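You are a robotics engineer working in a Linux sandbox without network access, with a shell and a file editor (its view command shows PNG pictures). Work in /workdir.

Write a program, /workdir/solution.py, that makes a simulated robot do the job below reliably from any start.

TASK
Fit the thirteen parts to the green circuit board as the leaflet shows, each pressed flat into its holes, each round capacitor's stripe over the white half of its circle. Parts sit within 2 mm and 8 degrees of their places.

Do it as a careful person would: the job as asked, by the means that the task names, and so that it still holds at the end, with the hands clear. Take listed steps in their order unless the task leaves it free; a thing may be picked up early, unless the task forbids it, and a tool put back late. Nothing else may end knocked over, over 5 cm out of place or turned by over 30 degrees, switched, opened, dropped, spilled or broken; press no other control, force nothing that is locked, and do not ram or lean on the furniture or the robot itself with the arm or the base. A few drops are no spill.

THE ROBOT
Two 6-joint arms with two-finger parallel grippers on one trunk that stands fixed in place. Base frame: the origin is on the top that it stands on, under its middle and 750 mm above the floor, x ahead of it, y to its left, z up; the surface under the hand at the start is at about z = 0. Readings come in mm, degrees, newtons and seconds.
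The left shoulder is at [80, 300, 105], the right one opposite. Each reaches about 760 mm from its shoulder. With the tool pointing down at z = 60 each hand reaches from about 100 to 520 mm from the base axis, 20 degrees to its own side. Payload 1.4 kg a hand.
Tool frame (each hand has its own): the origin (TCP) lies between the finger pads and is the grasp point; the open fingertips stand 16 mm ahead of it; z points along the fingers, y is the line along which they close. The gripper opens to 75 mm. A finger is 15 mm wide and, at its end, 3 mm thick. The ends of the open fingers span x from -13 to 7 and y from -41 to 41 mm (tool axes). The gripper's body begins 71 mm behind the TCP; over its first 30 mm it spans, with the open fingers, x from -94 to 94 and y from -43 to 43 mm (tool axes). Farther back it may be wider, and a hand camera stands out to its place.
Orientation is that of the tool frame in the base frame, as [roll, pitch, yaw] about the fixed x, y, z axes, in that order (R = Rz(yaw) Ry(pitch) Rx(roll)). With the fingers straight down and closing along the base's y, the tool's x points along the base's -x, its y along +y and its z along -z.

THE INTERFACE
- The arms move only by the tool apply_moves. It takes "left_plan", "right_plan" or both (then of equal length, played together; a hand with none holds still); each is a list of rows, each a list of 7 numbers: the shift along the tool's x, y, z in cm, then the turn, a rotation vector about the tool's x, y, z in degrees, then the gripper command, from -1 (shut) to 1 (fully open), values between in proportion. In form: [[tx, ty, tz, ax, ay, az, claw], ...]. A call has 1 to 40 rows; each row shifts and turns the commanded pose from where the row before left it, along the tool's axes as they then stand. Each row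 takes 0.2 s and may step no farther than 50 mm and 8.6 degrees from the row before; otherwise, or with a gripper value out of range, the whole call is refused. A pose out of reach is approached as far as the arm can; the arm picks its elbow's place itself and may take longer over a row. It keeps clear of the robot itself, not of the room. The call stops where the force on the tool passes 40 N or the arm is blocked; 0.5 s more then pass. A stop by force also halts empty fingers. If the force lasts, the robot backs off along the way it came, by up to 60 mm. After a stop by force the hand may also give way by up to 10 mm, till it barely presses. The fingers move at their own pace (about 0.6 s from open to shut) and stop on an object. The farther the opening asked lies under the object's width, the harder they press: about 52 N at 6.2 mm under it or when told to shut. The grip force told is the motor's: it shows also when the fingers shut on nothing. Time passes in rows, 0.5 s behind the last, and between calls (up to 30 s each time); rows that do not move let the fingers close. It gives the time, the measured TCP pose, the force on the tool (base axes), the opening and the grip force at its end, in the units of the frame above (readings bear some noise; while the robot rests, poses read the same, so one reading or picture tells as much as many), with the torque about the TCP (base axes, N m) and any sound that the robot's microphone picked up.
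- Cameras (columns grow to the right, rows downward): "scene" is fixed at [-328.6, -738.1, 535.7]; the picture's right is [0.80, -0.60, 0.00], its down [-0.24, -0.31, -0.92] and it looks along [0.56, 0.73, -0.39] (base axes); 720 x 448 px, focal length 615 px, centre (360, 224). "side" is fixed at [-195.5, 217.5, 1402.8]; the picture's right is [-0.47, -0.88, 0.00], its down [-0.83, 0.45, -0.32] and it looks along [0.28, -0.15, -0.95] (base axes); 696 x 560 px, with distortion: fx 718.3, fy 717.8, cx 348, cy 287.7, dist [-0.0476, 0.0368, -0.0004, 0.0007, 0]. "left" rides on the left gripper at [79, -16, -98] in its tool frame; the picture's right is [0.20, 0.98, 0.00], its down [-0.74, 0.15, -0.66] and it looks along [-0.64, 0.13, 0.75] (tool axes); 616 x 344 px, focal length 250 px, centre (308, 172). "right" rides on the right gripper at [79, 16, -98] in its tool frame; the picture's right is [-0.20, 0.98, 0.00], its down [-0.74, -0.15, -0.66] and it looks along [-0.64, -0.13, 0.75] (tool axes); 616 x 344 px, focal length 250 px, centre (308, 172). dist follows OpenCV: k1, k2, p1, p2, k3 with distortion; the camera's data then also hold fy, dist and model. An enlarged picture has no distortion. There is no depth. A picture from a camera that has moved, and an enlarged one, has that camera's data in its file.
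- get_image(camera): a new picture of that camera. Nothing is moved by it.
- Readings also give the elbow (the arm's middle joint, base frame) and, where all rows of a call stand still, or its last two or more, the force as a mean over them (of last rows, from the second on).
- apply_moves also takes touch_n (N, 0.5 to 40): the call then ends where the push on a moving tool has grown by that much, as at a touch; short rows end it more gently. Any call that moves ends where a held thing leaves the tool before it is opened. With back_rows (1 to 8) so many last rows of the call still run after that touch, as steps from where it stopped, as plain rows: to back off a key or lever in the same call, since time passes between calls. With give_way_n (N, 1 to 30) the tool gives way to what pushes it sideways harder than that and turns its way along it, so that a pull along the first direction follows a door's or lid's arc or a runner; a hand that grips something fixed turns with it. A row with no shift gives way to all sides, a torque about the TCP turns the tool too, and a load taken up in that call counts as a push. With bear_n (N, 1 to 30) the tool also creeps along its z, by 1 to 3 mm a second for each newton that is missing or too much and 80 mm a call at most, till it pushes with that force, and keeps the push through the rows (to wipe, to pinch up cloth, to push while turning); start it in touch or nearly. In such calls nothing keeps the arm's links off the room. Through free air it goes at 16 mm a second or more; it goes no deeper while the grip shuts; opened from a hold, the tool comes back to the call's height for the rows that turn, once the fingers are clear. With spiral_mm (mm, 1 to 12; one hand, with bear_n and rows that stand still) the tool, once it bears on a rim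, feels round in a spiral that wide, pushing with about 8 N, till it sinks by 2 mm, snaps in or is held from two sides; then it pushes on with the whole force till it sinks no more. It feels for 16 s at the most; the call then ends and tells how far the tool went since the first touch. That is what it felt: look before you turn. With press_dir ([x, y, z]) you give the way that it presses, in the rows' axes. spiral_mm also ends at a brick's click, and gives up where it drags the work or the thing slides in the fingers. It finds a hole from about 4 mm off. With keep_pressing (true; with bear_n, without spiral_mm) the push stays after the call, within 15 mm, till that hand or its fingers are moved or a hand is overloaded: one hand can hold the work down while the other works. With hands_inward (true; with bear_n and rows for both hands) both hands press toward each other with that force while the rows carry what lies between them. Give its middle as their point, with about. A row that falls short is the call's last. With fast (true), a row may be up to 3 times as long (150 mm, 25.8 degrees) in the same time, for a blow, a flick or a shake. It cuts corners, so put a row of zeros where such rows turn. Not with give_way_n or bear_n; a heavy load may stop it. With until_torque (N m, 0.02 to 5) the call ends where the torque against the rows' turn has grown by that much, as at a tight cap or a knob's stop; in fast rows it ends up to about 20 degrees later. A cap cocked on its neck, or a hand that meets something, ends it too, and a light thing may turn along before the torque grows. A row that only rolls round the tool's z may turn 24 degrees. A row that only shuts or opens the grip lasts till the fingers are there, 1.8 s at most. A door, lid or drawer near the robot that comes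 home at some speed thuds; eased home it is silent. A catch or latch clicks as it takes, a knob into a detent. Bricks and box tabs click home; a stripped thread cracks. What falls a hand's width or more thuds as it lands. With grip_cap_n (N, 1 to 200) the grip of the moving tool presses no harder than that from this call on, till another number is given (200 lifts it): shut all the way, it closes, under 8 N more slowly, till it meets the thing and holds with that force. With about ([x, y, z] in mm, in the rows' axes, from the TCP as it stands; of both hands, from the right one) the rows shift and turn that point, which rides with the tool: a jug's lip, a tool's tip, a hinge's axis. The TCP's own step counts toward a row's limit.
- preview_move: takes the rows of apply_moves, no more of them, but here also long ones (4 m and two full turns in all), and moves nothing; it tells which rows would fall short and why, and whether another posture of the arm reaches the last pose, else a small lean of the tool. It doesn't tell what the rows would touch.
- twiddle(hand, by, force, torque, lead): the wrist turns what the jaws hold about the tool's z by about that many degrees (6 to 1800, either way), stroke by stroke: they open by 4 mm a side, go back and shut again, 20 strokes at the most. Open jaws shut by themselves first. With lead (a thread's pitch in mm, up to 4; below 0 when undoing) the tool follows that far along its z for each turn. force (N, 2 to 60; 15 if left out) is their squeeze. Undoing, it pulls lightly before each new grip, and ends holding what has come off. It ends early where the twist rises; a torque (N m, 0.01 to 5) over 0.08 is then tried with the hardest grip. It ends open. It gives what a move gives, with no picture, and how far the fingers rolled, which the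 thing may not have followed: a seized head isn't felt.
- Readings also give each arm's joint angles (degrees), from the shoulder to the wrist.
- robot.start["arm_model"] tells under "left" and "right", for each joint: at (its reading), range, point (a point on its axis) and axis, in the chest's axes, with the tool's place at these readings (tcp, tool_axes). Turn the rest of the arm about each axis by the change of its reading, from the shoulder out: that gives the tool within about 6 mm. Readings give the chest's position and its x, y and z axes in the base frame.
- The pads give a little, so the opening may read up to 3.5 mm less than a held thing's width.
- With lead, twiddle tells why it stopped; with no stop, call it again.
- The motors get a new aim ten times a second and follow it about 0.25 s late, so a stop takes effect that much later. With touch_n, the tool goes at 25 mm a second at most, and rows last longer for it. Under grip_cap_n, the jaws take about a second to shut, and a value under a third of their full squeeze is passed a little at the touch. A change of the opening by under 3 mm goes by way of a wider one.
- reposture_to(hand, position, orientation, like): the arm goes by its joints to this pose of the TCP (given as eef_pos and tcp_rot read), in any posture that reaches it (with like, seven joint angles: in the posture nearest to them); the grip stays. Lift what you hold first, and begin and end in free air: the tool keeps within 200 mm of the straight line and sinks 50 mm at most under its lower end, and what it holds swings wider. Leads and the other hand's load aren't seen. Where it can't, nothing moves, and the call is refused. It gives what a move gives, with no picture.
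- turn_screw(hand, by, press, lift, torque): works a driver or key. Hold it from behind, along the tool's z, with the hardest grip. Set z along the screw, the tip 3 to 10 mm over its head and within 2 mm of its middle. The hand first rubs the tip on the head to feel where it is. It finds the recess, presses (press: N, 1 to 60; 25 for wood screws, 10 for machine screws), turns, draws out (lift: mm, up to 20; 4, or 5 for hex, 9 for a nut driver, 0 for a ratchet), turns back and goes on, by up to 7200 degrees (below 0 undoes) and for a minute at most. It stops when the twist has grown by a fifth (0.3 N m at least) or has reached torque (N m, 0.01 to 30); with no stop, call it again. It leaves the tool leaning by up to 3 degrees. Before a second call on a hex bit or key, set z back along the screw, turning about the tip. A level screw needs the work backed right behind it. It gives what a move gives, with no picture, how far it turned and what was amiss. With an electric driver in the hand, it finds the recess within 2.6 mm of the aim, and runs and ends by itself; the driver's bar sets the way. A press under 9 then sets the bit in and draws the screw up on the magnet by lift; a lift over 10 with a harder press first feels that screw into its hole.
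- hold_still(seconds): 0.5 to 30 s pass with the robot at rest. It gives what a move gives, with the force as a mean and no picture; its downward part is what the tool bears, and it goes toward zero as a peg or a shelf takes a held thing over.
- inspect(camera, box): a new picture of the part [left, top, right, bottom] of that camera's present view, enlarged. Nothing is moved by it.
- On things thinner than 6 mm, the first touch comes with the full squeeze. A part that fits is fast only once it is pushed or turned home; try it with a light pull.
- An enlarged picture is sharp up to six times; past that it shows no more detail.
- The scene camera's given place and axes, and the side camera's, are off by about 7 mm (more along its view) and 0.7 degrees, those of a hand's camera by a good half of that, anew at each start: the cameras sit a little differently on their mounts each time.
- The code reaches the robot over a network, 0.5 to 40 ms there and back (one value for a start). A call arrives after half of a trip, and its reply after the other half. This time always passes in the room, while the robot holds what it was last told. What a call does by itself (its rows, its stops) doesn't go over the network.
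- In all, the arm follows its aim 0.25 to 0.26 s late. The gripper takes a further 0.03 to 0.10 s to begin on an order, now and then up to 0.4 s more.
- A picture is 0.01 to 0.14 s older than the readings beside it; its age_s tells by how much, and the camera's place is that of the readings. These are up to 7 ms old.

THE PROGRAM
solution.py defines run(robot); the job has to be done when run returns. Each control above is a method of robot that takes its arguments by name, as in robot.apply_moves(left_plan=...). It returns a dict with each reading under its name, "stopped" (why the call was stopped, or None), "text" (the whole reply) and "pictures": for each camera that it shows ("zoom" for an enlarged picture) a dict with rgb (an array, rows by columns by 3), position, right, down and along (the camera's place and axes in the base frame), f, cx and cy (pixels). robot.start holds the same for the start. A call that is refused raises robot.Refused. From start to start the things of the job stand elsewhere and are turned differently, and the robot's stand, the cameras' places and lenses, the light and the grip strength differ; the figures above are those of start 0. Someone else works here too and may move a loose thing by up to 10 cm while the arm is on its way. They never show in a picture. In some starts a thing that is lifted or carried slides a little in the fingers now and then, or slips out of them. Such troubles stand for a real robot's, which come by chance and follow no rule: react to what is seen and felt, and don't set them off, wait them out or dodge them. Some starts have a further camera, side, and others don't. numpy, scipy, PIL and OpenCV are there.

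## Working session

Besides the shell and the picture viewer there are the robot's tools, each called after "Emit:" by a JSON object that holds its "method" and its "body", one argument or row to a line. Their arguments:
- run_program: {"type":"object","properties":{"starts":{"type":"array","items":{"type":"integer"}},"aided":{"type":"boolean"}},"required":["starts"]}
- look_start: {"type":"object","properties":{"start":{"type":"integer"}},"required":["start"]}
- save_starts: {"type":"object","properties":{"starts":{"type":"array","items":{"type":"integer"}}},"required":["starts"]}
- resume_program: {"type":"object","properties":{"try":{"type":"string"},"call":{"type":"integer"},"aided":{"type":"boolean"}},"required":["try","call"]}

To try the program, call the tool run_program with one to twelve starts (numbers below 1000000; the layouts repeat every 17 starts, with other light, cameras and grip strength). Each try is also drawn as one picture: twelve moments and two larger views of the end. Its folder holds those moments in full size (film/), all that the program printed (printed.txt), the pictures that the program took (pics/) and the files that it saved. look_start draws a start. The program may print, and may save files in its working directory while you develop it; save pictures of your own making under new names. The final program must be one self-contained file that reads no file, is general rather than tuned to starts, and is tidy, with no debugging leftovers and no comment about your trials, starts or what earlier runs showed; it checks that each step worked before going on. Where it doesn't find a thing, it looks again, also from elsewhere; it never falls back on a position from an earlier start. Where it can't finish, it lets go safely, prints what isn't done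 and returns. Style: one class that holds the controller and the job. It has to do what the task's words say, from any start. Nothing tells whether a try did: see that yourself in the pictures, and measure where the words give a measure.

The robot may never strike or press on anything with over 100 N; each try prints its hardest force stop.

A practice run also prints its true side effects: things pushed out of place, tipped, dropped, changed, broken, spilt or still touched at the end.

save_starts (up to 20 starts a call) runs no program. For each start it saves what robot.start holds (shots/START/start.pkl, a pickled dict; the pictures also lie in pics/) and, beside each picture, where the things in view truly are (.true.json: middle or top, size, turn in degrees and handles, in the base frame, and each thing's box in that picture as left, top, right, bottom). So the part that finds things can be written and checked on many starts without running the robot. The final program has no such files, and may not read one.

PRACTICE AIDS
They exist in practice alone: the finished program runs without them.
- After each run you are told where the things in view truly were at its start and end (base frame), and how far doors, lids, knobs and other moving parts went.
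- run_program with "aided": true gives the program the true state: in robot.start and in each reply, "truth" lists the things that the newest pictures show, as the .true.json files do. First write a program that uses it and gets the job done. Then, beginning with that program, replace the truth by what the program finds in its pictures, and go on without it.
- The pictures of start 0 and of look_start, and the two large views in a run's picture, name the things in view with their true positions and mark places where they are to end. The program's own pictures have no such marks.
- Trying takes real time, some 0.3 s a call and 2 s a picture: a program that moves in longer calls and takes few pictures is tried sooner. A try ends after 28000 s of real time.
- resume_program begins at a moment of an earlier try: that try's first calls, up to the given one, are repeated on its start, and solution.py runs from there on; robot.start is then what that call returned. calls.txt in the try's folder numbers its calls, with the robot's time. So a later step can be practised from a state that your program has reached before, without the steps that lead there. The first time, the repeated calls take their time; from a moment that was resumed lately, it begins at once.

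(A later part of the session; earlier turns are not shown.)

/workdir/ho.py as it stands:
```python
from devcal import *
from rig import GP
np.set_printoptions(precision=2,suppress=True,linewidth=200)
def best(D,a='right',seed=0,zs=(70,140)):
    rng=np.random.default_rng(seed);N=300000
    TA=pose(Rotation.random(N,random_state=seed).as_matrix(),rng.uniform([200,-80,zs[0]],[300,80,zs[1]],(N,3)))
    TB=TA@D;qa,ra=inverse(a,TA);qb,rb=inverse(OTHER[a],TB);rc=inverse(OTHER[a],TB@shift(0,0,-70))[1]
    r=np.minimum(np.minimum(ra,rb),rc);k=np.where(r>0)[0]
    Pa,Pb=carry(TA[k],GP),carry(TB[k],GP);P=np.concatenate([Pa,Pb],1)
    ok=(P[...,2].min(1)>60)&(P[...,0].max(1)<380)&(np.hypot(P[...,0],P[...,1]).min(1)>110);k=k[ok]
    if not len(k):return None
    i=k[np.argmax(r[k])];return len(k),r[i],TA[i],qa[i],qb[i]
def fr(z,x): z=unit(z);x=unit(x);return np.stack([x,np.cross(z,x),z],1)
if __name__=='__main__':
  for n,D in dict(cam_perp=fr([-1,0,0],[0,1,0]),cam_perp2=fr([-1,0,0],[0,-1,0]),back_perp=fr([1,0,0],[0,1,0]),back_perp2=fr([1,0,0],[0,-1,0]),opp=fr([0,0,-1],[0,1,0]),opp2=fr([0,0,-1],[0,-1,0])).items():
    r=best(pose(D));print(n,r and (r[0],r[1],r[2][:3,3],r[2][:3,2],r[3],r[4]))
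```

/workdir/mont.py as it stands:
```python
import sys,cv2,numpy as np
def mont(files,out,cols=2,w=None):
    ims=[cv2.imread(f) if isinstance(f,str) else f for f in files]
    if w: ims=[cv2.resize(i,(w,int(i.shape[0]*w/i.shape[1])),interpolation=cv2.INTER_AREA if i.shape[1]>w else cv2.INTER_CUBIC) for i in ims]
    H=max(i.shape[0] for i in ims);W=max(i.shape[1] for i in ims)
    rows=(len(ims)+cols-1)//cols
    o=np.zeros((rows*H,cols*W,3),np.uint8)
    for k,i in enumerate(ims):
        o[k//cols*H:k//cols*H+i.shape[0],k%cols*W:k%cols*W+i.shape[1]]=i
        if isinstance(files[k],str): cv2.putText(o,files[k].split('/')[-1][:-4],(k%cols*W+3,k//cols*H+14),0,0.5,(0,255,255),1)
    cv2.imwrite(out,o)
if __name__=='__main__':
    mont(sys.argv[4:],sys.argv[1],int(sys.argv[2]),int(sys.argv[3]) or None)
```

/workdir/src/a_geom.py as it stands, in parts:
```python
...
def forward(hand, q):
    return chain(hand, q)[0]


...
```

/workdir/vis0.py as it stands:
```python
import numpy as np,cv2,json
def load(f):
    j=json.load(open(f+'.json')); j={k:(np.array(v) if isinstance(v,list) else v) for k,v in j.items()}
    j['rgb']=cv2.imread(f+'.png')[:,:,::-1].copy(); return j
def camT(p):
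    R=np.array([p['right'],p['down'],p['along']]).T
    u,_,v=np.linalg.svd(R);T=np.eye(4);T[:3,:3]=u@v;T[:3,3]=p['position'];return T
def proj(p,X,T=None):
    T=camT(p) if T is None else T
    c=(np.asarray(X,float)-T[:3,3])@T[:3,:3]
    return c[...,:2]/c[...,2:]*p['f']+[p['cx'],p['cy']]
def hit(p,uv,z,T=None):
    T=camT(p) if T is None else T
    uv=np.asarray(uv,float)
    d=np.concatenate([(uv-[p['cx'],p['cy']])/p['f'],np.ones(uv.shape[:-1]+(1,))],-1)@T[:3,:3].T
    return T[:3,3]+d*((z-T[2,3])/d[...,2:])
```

Emit:
{"method": "run_program", "body": {
  "starts": [0],
  "aided": true
}}

```text
start 0: the program crashed; ended at 345 s after 144 calls; force stops 0; side effects: none; picture: runs/009_start0/film.png
truly, at the start (base frame, mm): black mains inlet middle [102.0, 91.0, 8.0], turned -80.0 degrees; yellow film capacitor middle [99.0, 155.0, 5.0], turned -158.0 degrees; blue varistor middle [369.0, -25.0, 4.0], turned -114.0 degrees; mains choke middle [331.0, 337.0, 14.0], turned -103.0 degrees; large black capacitor middle [173.0, 55.0, 18.0], turned -27.0 degrees; silver heat sink middle [112.0, 9.0, 7.0], turned 173.0 degrees; yellow transformer middle [338.0, 73.0, 21.0], turned 179.0 degrees; black heat sink middle [177.0, -85.0, 7.0], turned 135.0 degrees; green terminal block middle [201.0, -139.0, 8.0], turned 62.0 degrees; copper rod coil middle [345.0, -215.0, 7.0], turned -133.0 degrees; small green capacitor middle [374.0, -186.0, 6.0], turned -131.0 degrees; small green capacitor middle [412.0, -289.0, 6.0], turned 53.0 degrees; small green capacitor middle [421.0, -360.0, 6.0], turned 65.0 degrees; small spares box middle [445.0, 299.0, 51.0], turned -91.0 degrees; small spares box middle [448.0, 235.0, 51.0], turned -90.0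 degrees; small spares box middle [451.0, 363.0, 51.0], turned -92.0 degrees
truly, at the end (base frame, mm): black mains inlet middle [102.0, 91.0, 8.0], turned -80.0 degrees; yellow film capacitor middle [99.0, 155.0, 5.0], turned -158.0 degrees; blue varistor middle [369.0, -25.0, 4.0], turned -114.0 degrees; mains choke middle [331.0, 337.0, 14.0], turned -103.0 degrees; large black capacitor middle [173.0, 55.0, 18.0], turned -27.0 degrees; silver heat sink middle [112.0, 9.0, 7.0], turned 173.0 degrees; yellow transformer middle [338.0, 73.0, 21.0], turned 179.0 degrees; black heat sink middle [177.0, -85.0, 7.0], turned 135.0 degrees; green terminal block middle [201.0, -139.0, 8.0], turned 62.0 degrees; copper rod coil middle [345.0, -215.0, 7.0], turned -133.0 degrees; small green capacitor middle [374.0, -186.0, 6.0], turned -131.0 degrees; small green capacitor middle [412.0, -289.0, 6.0], turned 53.0 degrees; small green capacitor middle [421.0, -360.0, 6.0], turned 65.0 degrees; small spares box middle [445.0, 299.0, 51.0], turned -91.0 degrees; small spares box middle [448.0, 235.0, 51.0], turned -90.0 degrees; small spares box middle [451.0, 363.0, 51.0], turned -92.0 degrees
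md [231.09 -41.15 159.52] err [-0.79  1.75  3.28] dq [ 0.21 -0.73  0.24  0.08  0.57  0.56] F [-0.9, 0.8, 0.5] 26.2 None []
 [('left_mean force', [-1.09, 0.23, 1.95]), ('right_mean force', [2.65, -0.48, 0.52]), ("left joints allow a turn about the tool's z of", [190.0, -40.0])]
left cmd [243.74 -46.48 153.47] err [-1.04  0.98  3.13] dq [ 0.26 -0.59  0.16  0.1   0.54  0.58] F [-0.8, -0.9, 1.8] 26.2 None []
 [('left_mean force', [-1.1, -0.31, 1.92]), ('right_mean force', [2.9, -0.33, 1.0]), ("left joints allow a turn about the tool's z of", [190.0, -50.0])]
left cmd [252.18 -50.02 149.43] err [-0.68  0.82  2.37] dq [ 0.15 -0.47  0.19 -0.13  0.45  0.45] F [0.6, 0.1, 2.1] 26.2 None []
 [('left_mean force', [-0.99, 0.1, 1.71]), ('right_mean force', [2.58, -0.21, 0.53]), ("left joints allow a turn about the tool's z of", [190.0, -50.0])]
left cmd [260.61 -53.57 145.4 ] err [-1.61  1.77  0.9 ] dq [ 0.29 -0.62  0.43  0.21  0.53  0.62] F [-1.0, 0.6, 2.5] 26.2 None []
 [('left_mean force', [-0.58, 0.38, 1.24]), ('right_mean force', [2.78, -0.19, 0.59]), ("left joints allow a turn about the tool's z of", [190.0, -50.0])]
left cmd [269.04 -57.12 141.36] err [-3.54  2.32  0.04] dq [ 0.46 -0.84  0.68  0.33  0.27  0.5 ] F [-2.8, 1.5, 1.3] 26.2 None []
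 [('left_mean force', [-2.17, 0.73, 1.7]), ('right_mean force', [3.4, -0.81, 0.4]), ("left joints allow a turn about the tool's z of", [190.0, -50.0])]
left cmd [172.06 -16.31 187.77] err [ -1.76  -0.49 -16.97] dq [-0.26  0.58  2.57 -2.66 -1.46 -1.42] F [1.4, 0.2, -2.5] 26.2 None []
Traceback (most recent call last):
  File "solution.py", line 52, in run
    k=np.where(ok)[0];i=k[np.argmin(np.abs(v[k,2]/d[k])+np.abs(v[k,0]/d[k]))];print(len(k),q[i],C[i,:3,3]);c.goq('left',q[i],quiet=True)
                          ~~~~~~~~~^^^^^^^^^^^^^^^^^^^^^^^^^^^^^^^^^^^^^^^^^
ValueError: attempt to get argmin of an empty sequence
```

```bash
cd /workdir && ls runs/009_start0/pics | head -30; python3 - <<'E'
from devcal import *
np.set_printoptions(precision=2,suppress=True,linewidth=200)
O=pickle.load(open('runs/009_start0/out.pkl','rb'))
G={}
for tag,qc,q,T,t,F in O:
    G.setdefault(tag[:2],[]).append(np.r_[q-qc,T[:3,3]-forward('left',qc)[:3,3]])
for k,v in G.items():
    v=np.array(v)
    if k[0]=='still': print(k,v[:,6:].ravel());continue
    print(k,'mean',v.mean(0),'\n      std ',v.std(0),'same',v[1:4,6:].std(0))
print(np.array(G[('land',4)]))
E
python3 mont.py tmp/a.png 2 700 $(ls runs/009_start0/pics/*.png | tail -9 | head -9)
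```

```text
000_left.json
000_left.png
000_right.json
000_right.png
000_scene.json
000_scene.png
000_side.json
000_side.png
150_left.json
150_left.png
151_right.json
151_right.png
152_scene.json
152_scene.png
154_left.json
154_left.png
155_right.json
155_right.png
156_scene.json
156_scene.png
158_left.json
158_left.png
159_right.json
159_right.png
160_scene.json
160_scene.png
162_left.json
162_left.png
163_right.json
163_right.png
('land', 2) mean [-0.32 -0.62 -0.96  1.1  -0.79 -0.87  0.04  0.06  7.42] 
      std  [0.08 0.16 0.27 0.2  0.07 0.13 0.61 0.73 0.67] same [0.29 0.   0.45]
('still', 2) [ 0.99 -1.04  6.5   0.89 -0.94  6.4   0.79 -0.94  6.3 ]
('land', 4) mean [-0.36 -0.97 -0.76  0.91 -0.84 -0.87 -0.08  0.12  8.21] 
      std  [0.1  0.23 0.3  0.24 0.1  0.12 0.76 0.49 0.64] same [0.22 0.4  0.83]
('still', 4) [-0.75 -0.01  8.9  -0.85 -0.01  8.8  -0.95  0.09  8.7 ]
('land', 8) mean [-0.37 -1.11 -0.69  0.78 -0.81 -0.9   0.3   0.12  8.52] 
      std  [0.08 0.18 0.24 0.15 0.07 0.14 0.57 0.42 0.47] same [0.5  0.09 0.14]
('still', 8) [ 0.94 -0.4   8.4   0.84 -0.4   8.3   0.74 -0.4   8.2 ]
('land', 16) mean [-0.3  -0.83 -0.4   0.29 -0.8  -0.9   0.6  -0.48  5.86] 
      std  [0.1  0.09 0.33 0.35 0.11 0.13 0.42 0.46 1.54] same [0.47 0.12 0.47]
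('still', 16) [ 0.82 -0.76  3.6   0.72 -0.76  3.5   0.62 -0.76  3.4 ]
('dither', 106) mean [ 0.08  0.64  0.78 -0.98  0.14  0.07  0.1  -0.22 -6.56] 
      std  [0.1  0.18 0.07 0.14 0.05 0.09 0.33 0.67 0.77] same [0.13 0.37 0.16]
('dither', 112) mean [ 0.11  0.61  1.   -1.17  0.12 -0.04 -0.1  -0.06 -7.47] 
      std  [0.08 0.23 0.16 0.12 0.04 0.09 0.48 0.43 1.22] same [0.18 0.49 1.07]
('dither', 206) mean [ 0.03  0.48  1.09 -1.2   0.06 -0.24 -0.07  0.33 -7.1 ] 
      std  [0.07 0.09 0.11 0.11 0.08 0.09 0.32 0.32 0.53] same [0.37 0.3  0.39]
('dither', 212) mean [-0.12  0.42  1.12 -1.18  0.04 -0.37  0.43  1.09 -6.93] 
      std  [0.03 0.1  0.15 0.13 0.08 0.07 0.39 0.42 0.57] same [0.13 0.14 0.25]
[[-0.38 -0.94 -0.83  0.77 -0.9  -0.88  0.4  -0.4   7.8 ]
 [-0.48 -0.84 -1.13  1.27 -0.9  -1.08  0.5   0.3   9.2 ]
 [-0.48 -1.14 -0.53  0.57 -0.9  -0.98  1.    0.4   7.9 ]
 [-0.48 -0.94 -0.63  0.57 -1.   -0.88  0.6  -0.5   7.2 ]
 [-0.26 -0.68 -1.13  1.21 -0.8  -0.86  0.14 -0.36  8.4 ]
 [-0.3  -0.65 -1.29  1.34 -0.8  -1.    0.49 -0.55  9.3 ]
 [-0.47 -0.73 -0.94  0.96 -0.9  -0.87  0.54 -0.01  8.  ]
 [-0.51 -0.97 -0.7   0.78 -0.9  -1.01  0.45  0.63  7.9 ]
 [-0.36 -0.84 -0.68  0.82 -0.9  -0.76 -0.57 -0.24  7.1 ]
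 [-0.27 -1.54 -0.03  0.57 -0.7  -0.57 -1.64  1.06  8.2 ]
 [-0.18 -1.13 -0.66  0.99 -0.6  -0.78 -1.09  0.32  8.7 ]
 [-0.31 -1.01 -0.66  0.97 -0.7  -0.81 -0.65  0.83  8.2 ]
 [-0.33 -0.99 -0.78  0.96 -0.8  -0.93 -0.37  0.27  8.1 ]
 [-0.23 -1.26 -0.61  0.97 -0.9  -0.83 -0.95 -0.01  9.  ]]
```

View /workdir/tmp/a.png

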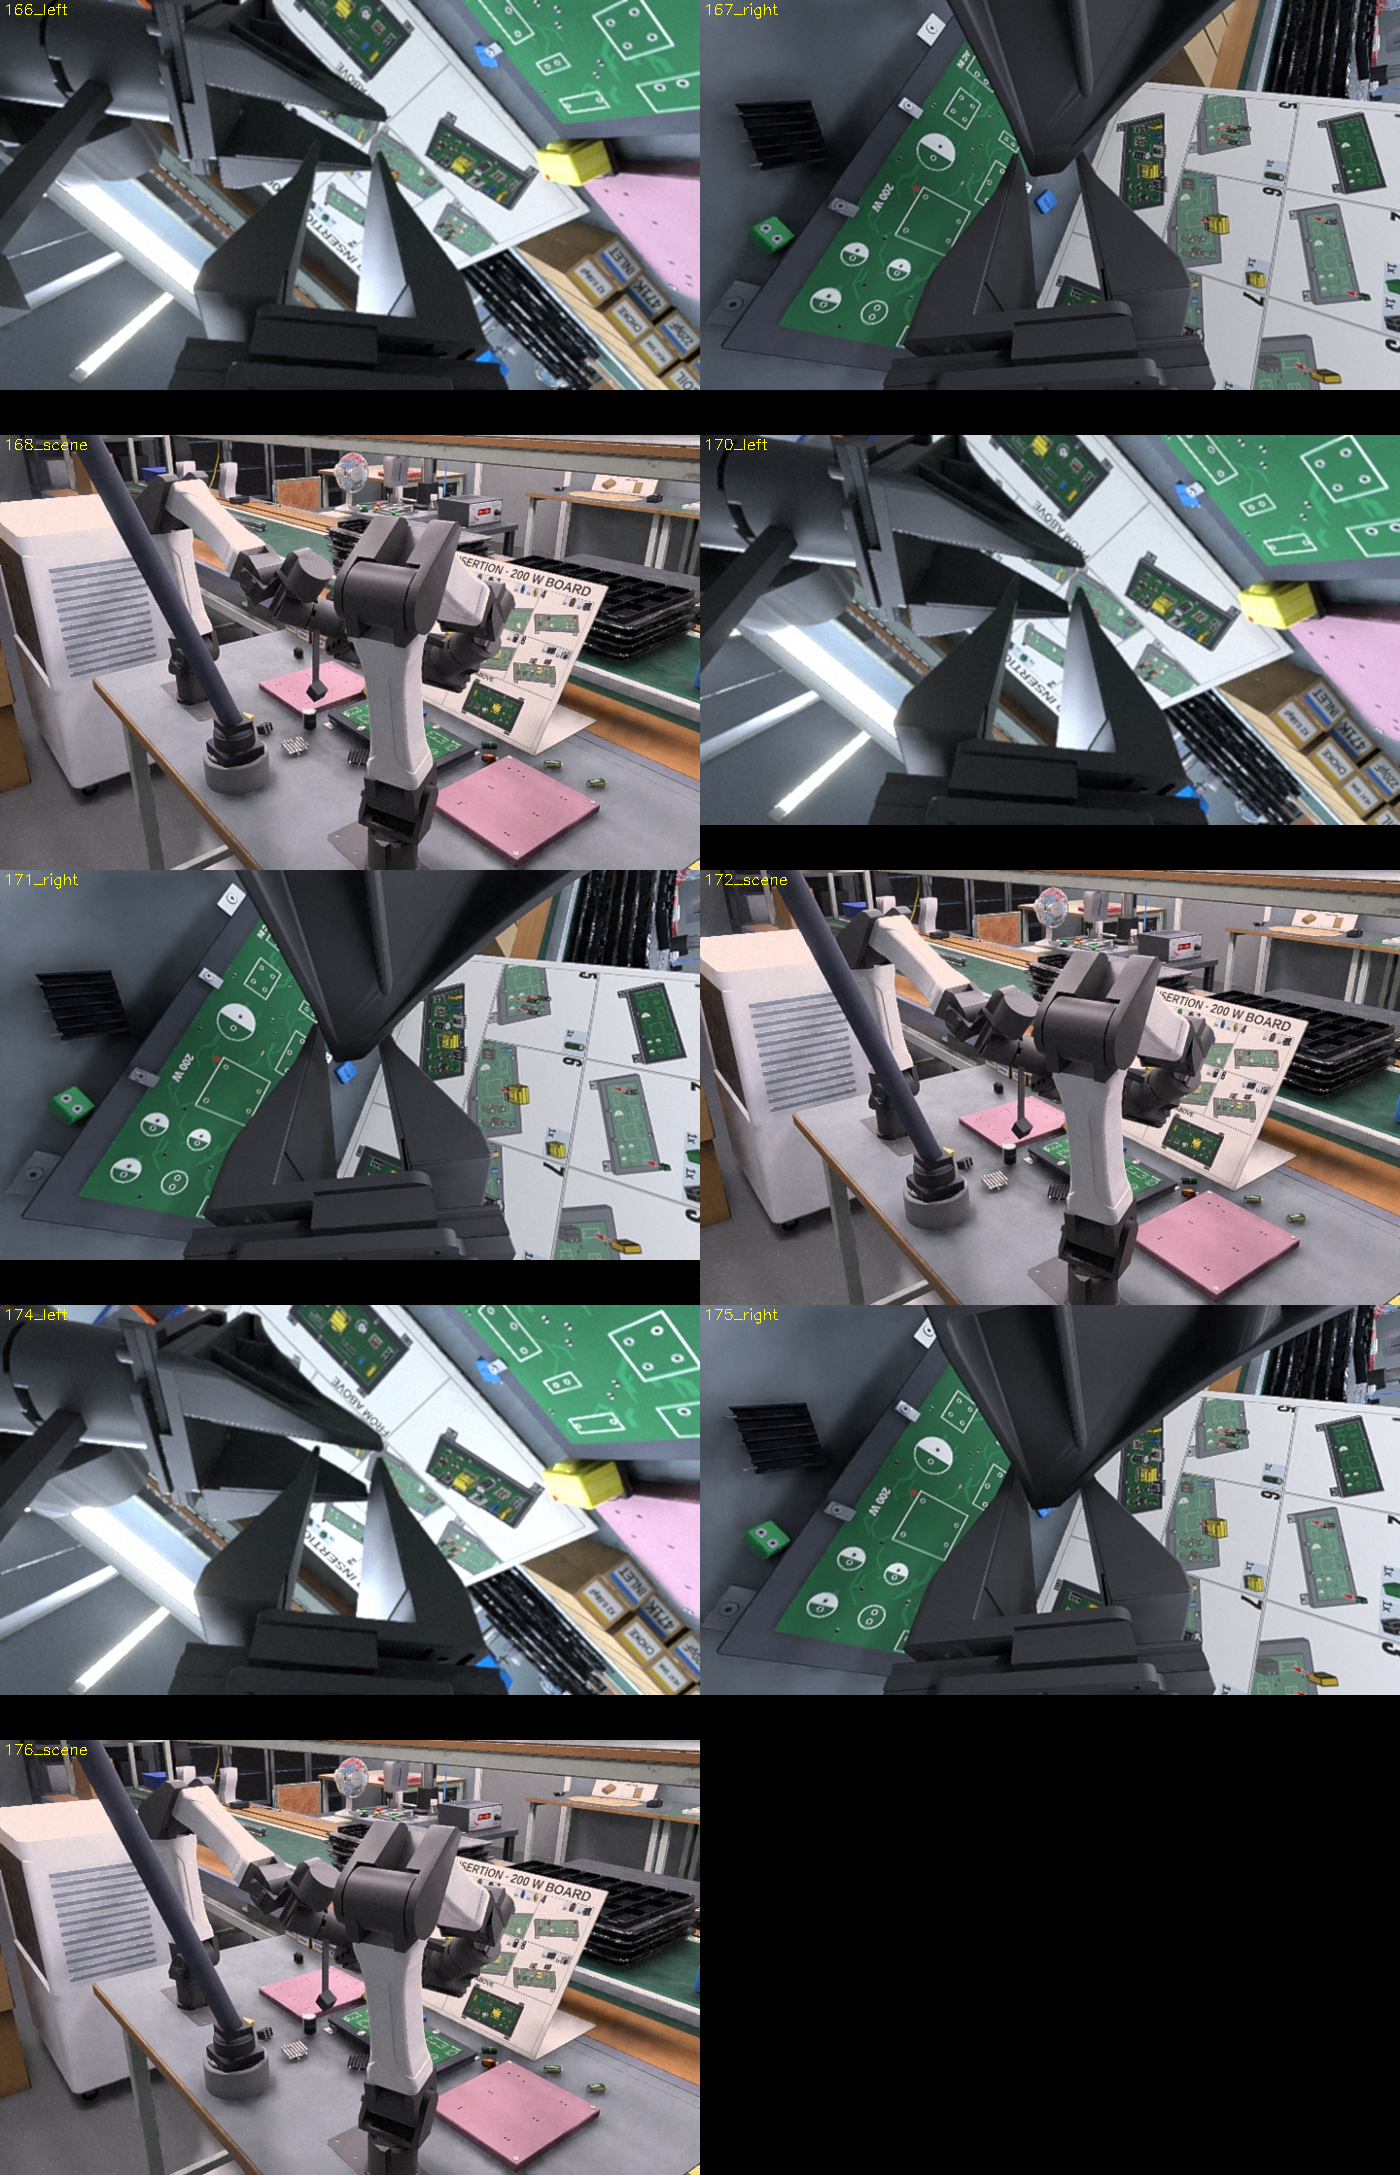

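```bash
cd /workdir
python3 views.py small:0 small:1 small:2 coil:0 coil:1 && cp tmp/a.png tmp/b.png && python3 views.py terminal:0 terminal:1 terminal:2 inlet:0 inlet:1
```

```text
(no output)
```

View /workdir/tmp/b.png

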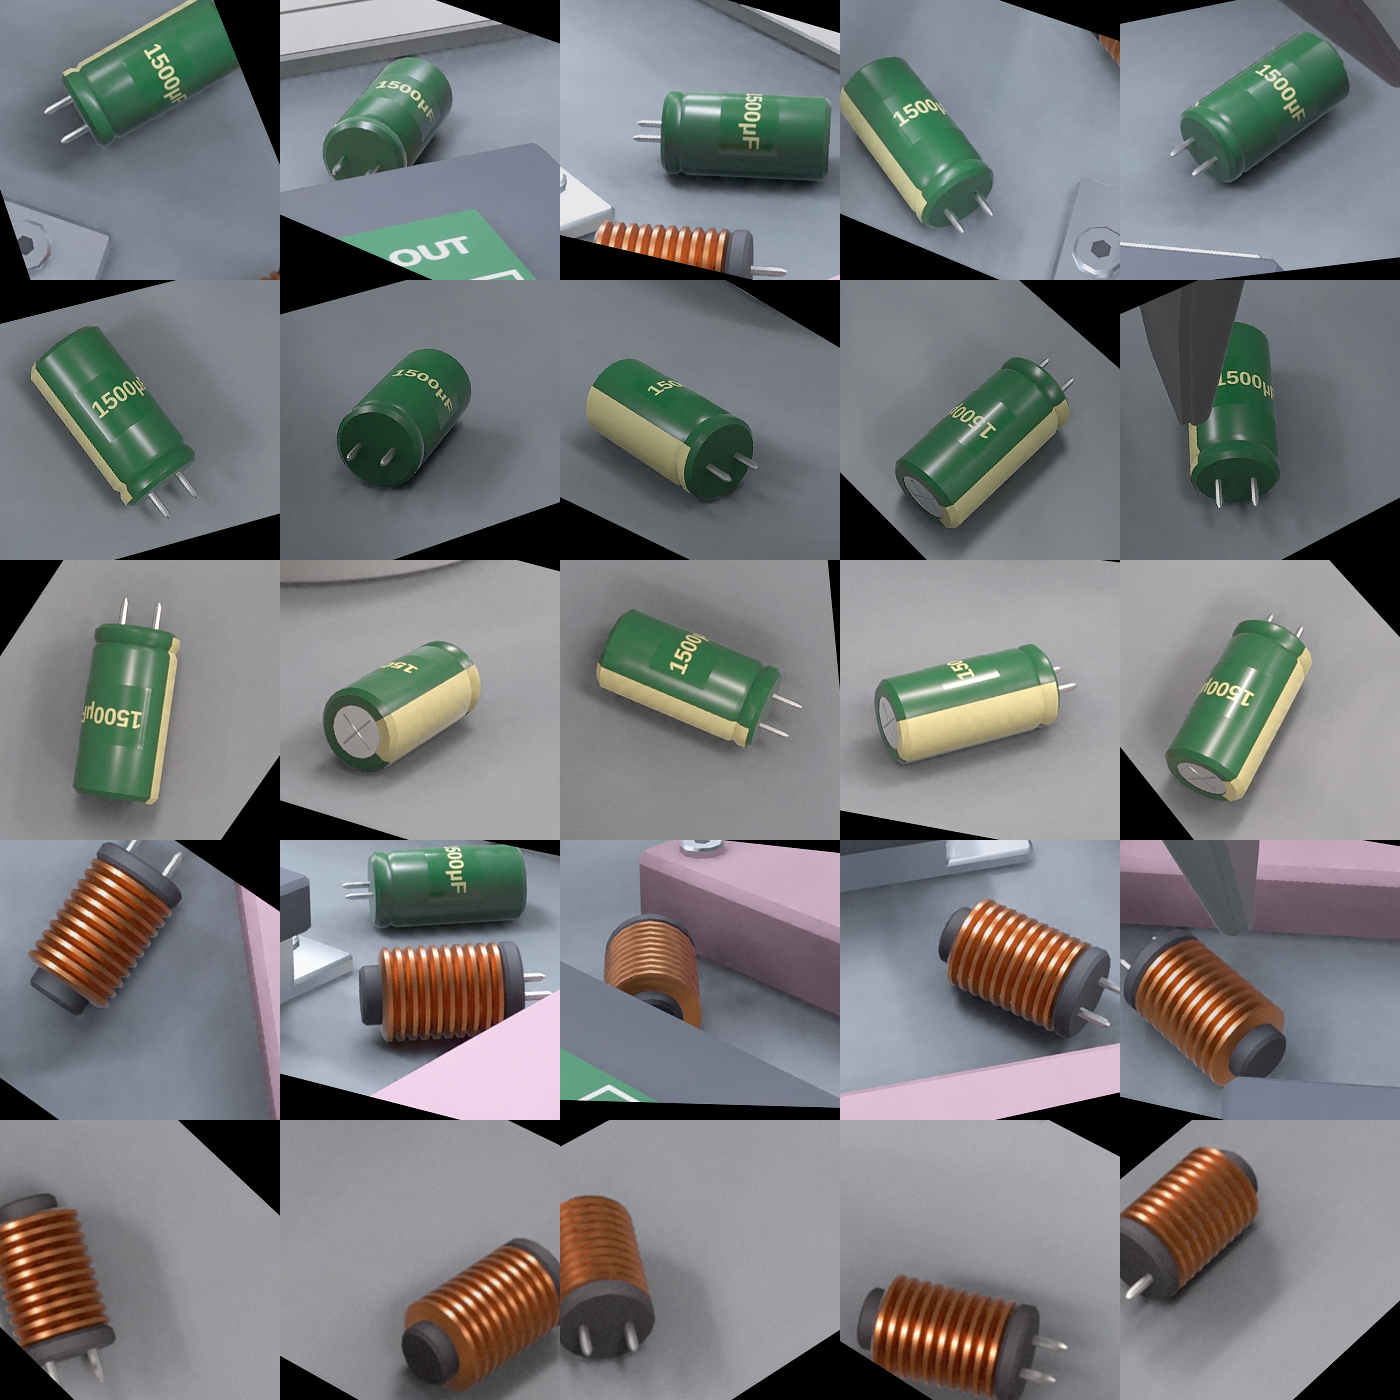

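View /workdir/tmp/a.png

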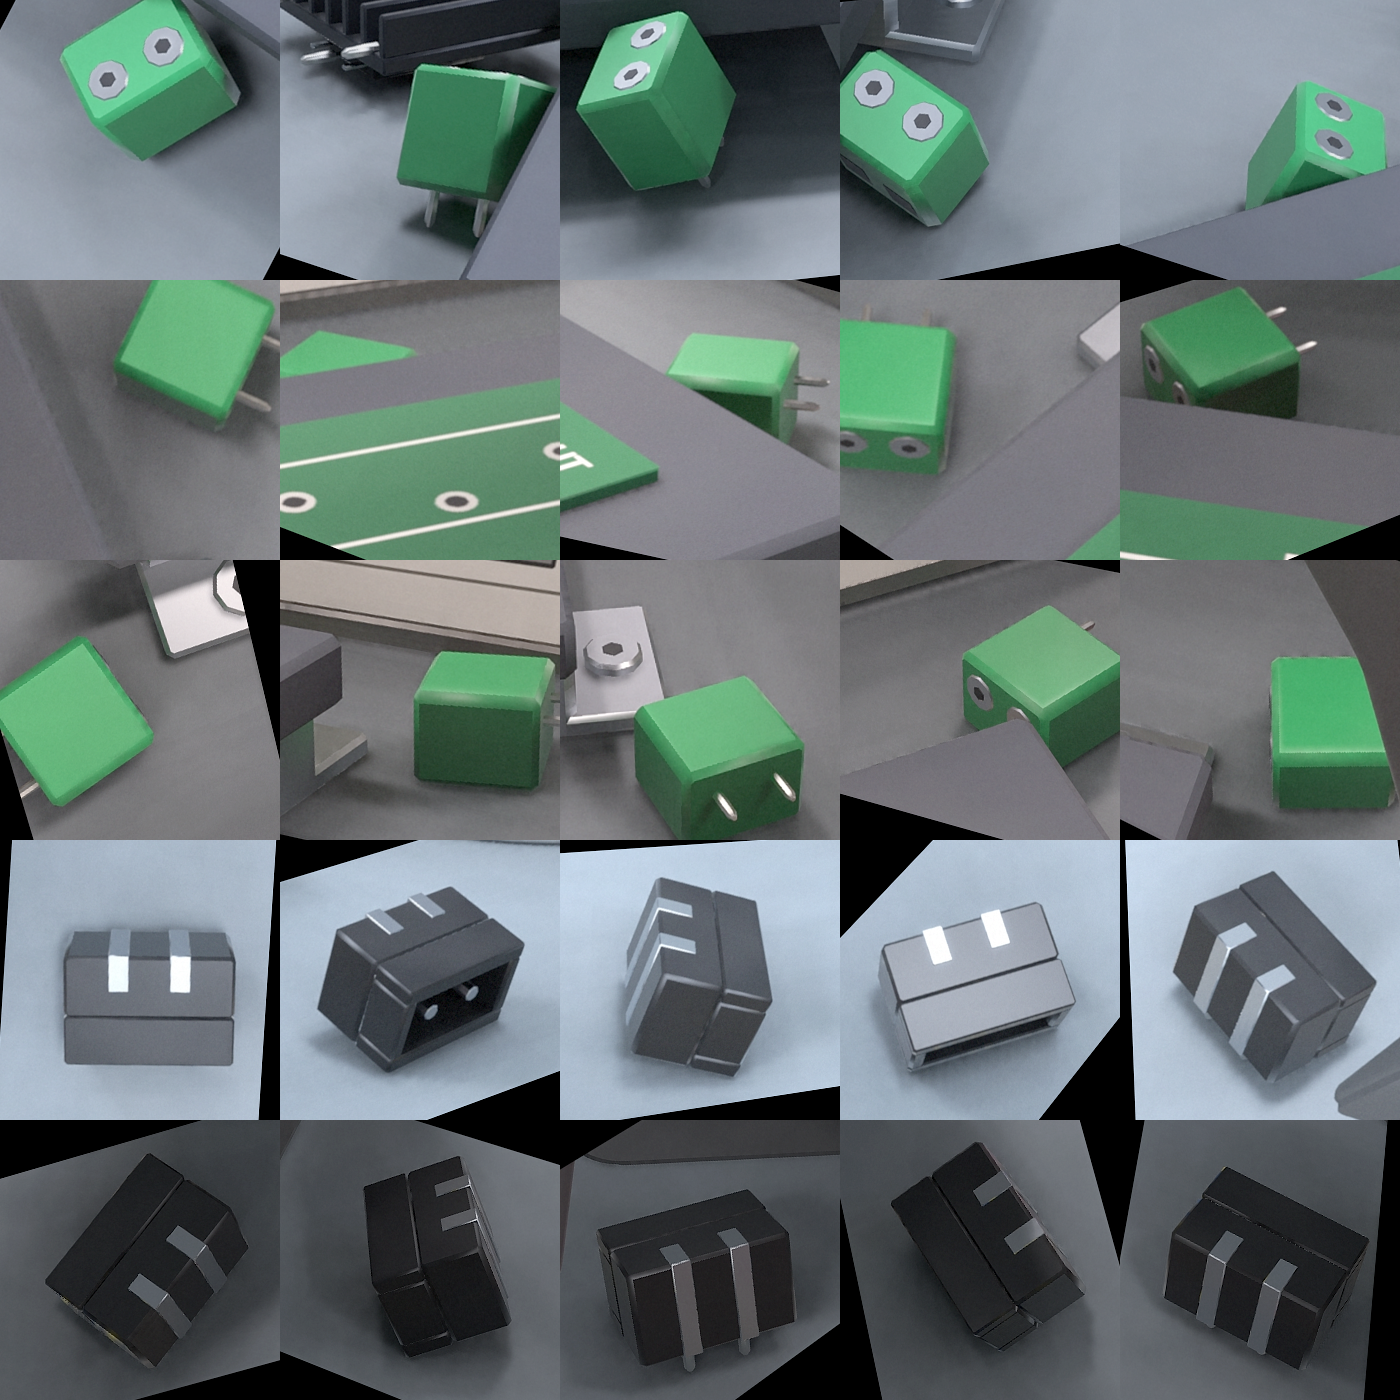

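```bash
cd /workdir && python3 views.py silver:0 silver:1 silver:2 black:0 black:2 && cp tmp/a.png tmp/b.png && python3 views.py choke:0 choke:2 trafo:0 trafo:1 trafo:2 && cp tmp/a.png tmp/c.png && python3 views.py large:1 large:2 film:0 film:1 varistor:1
```

```text
(no output)
```

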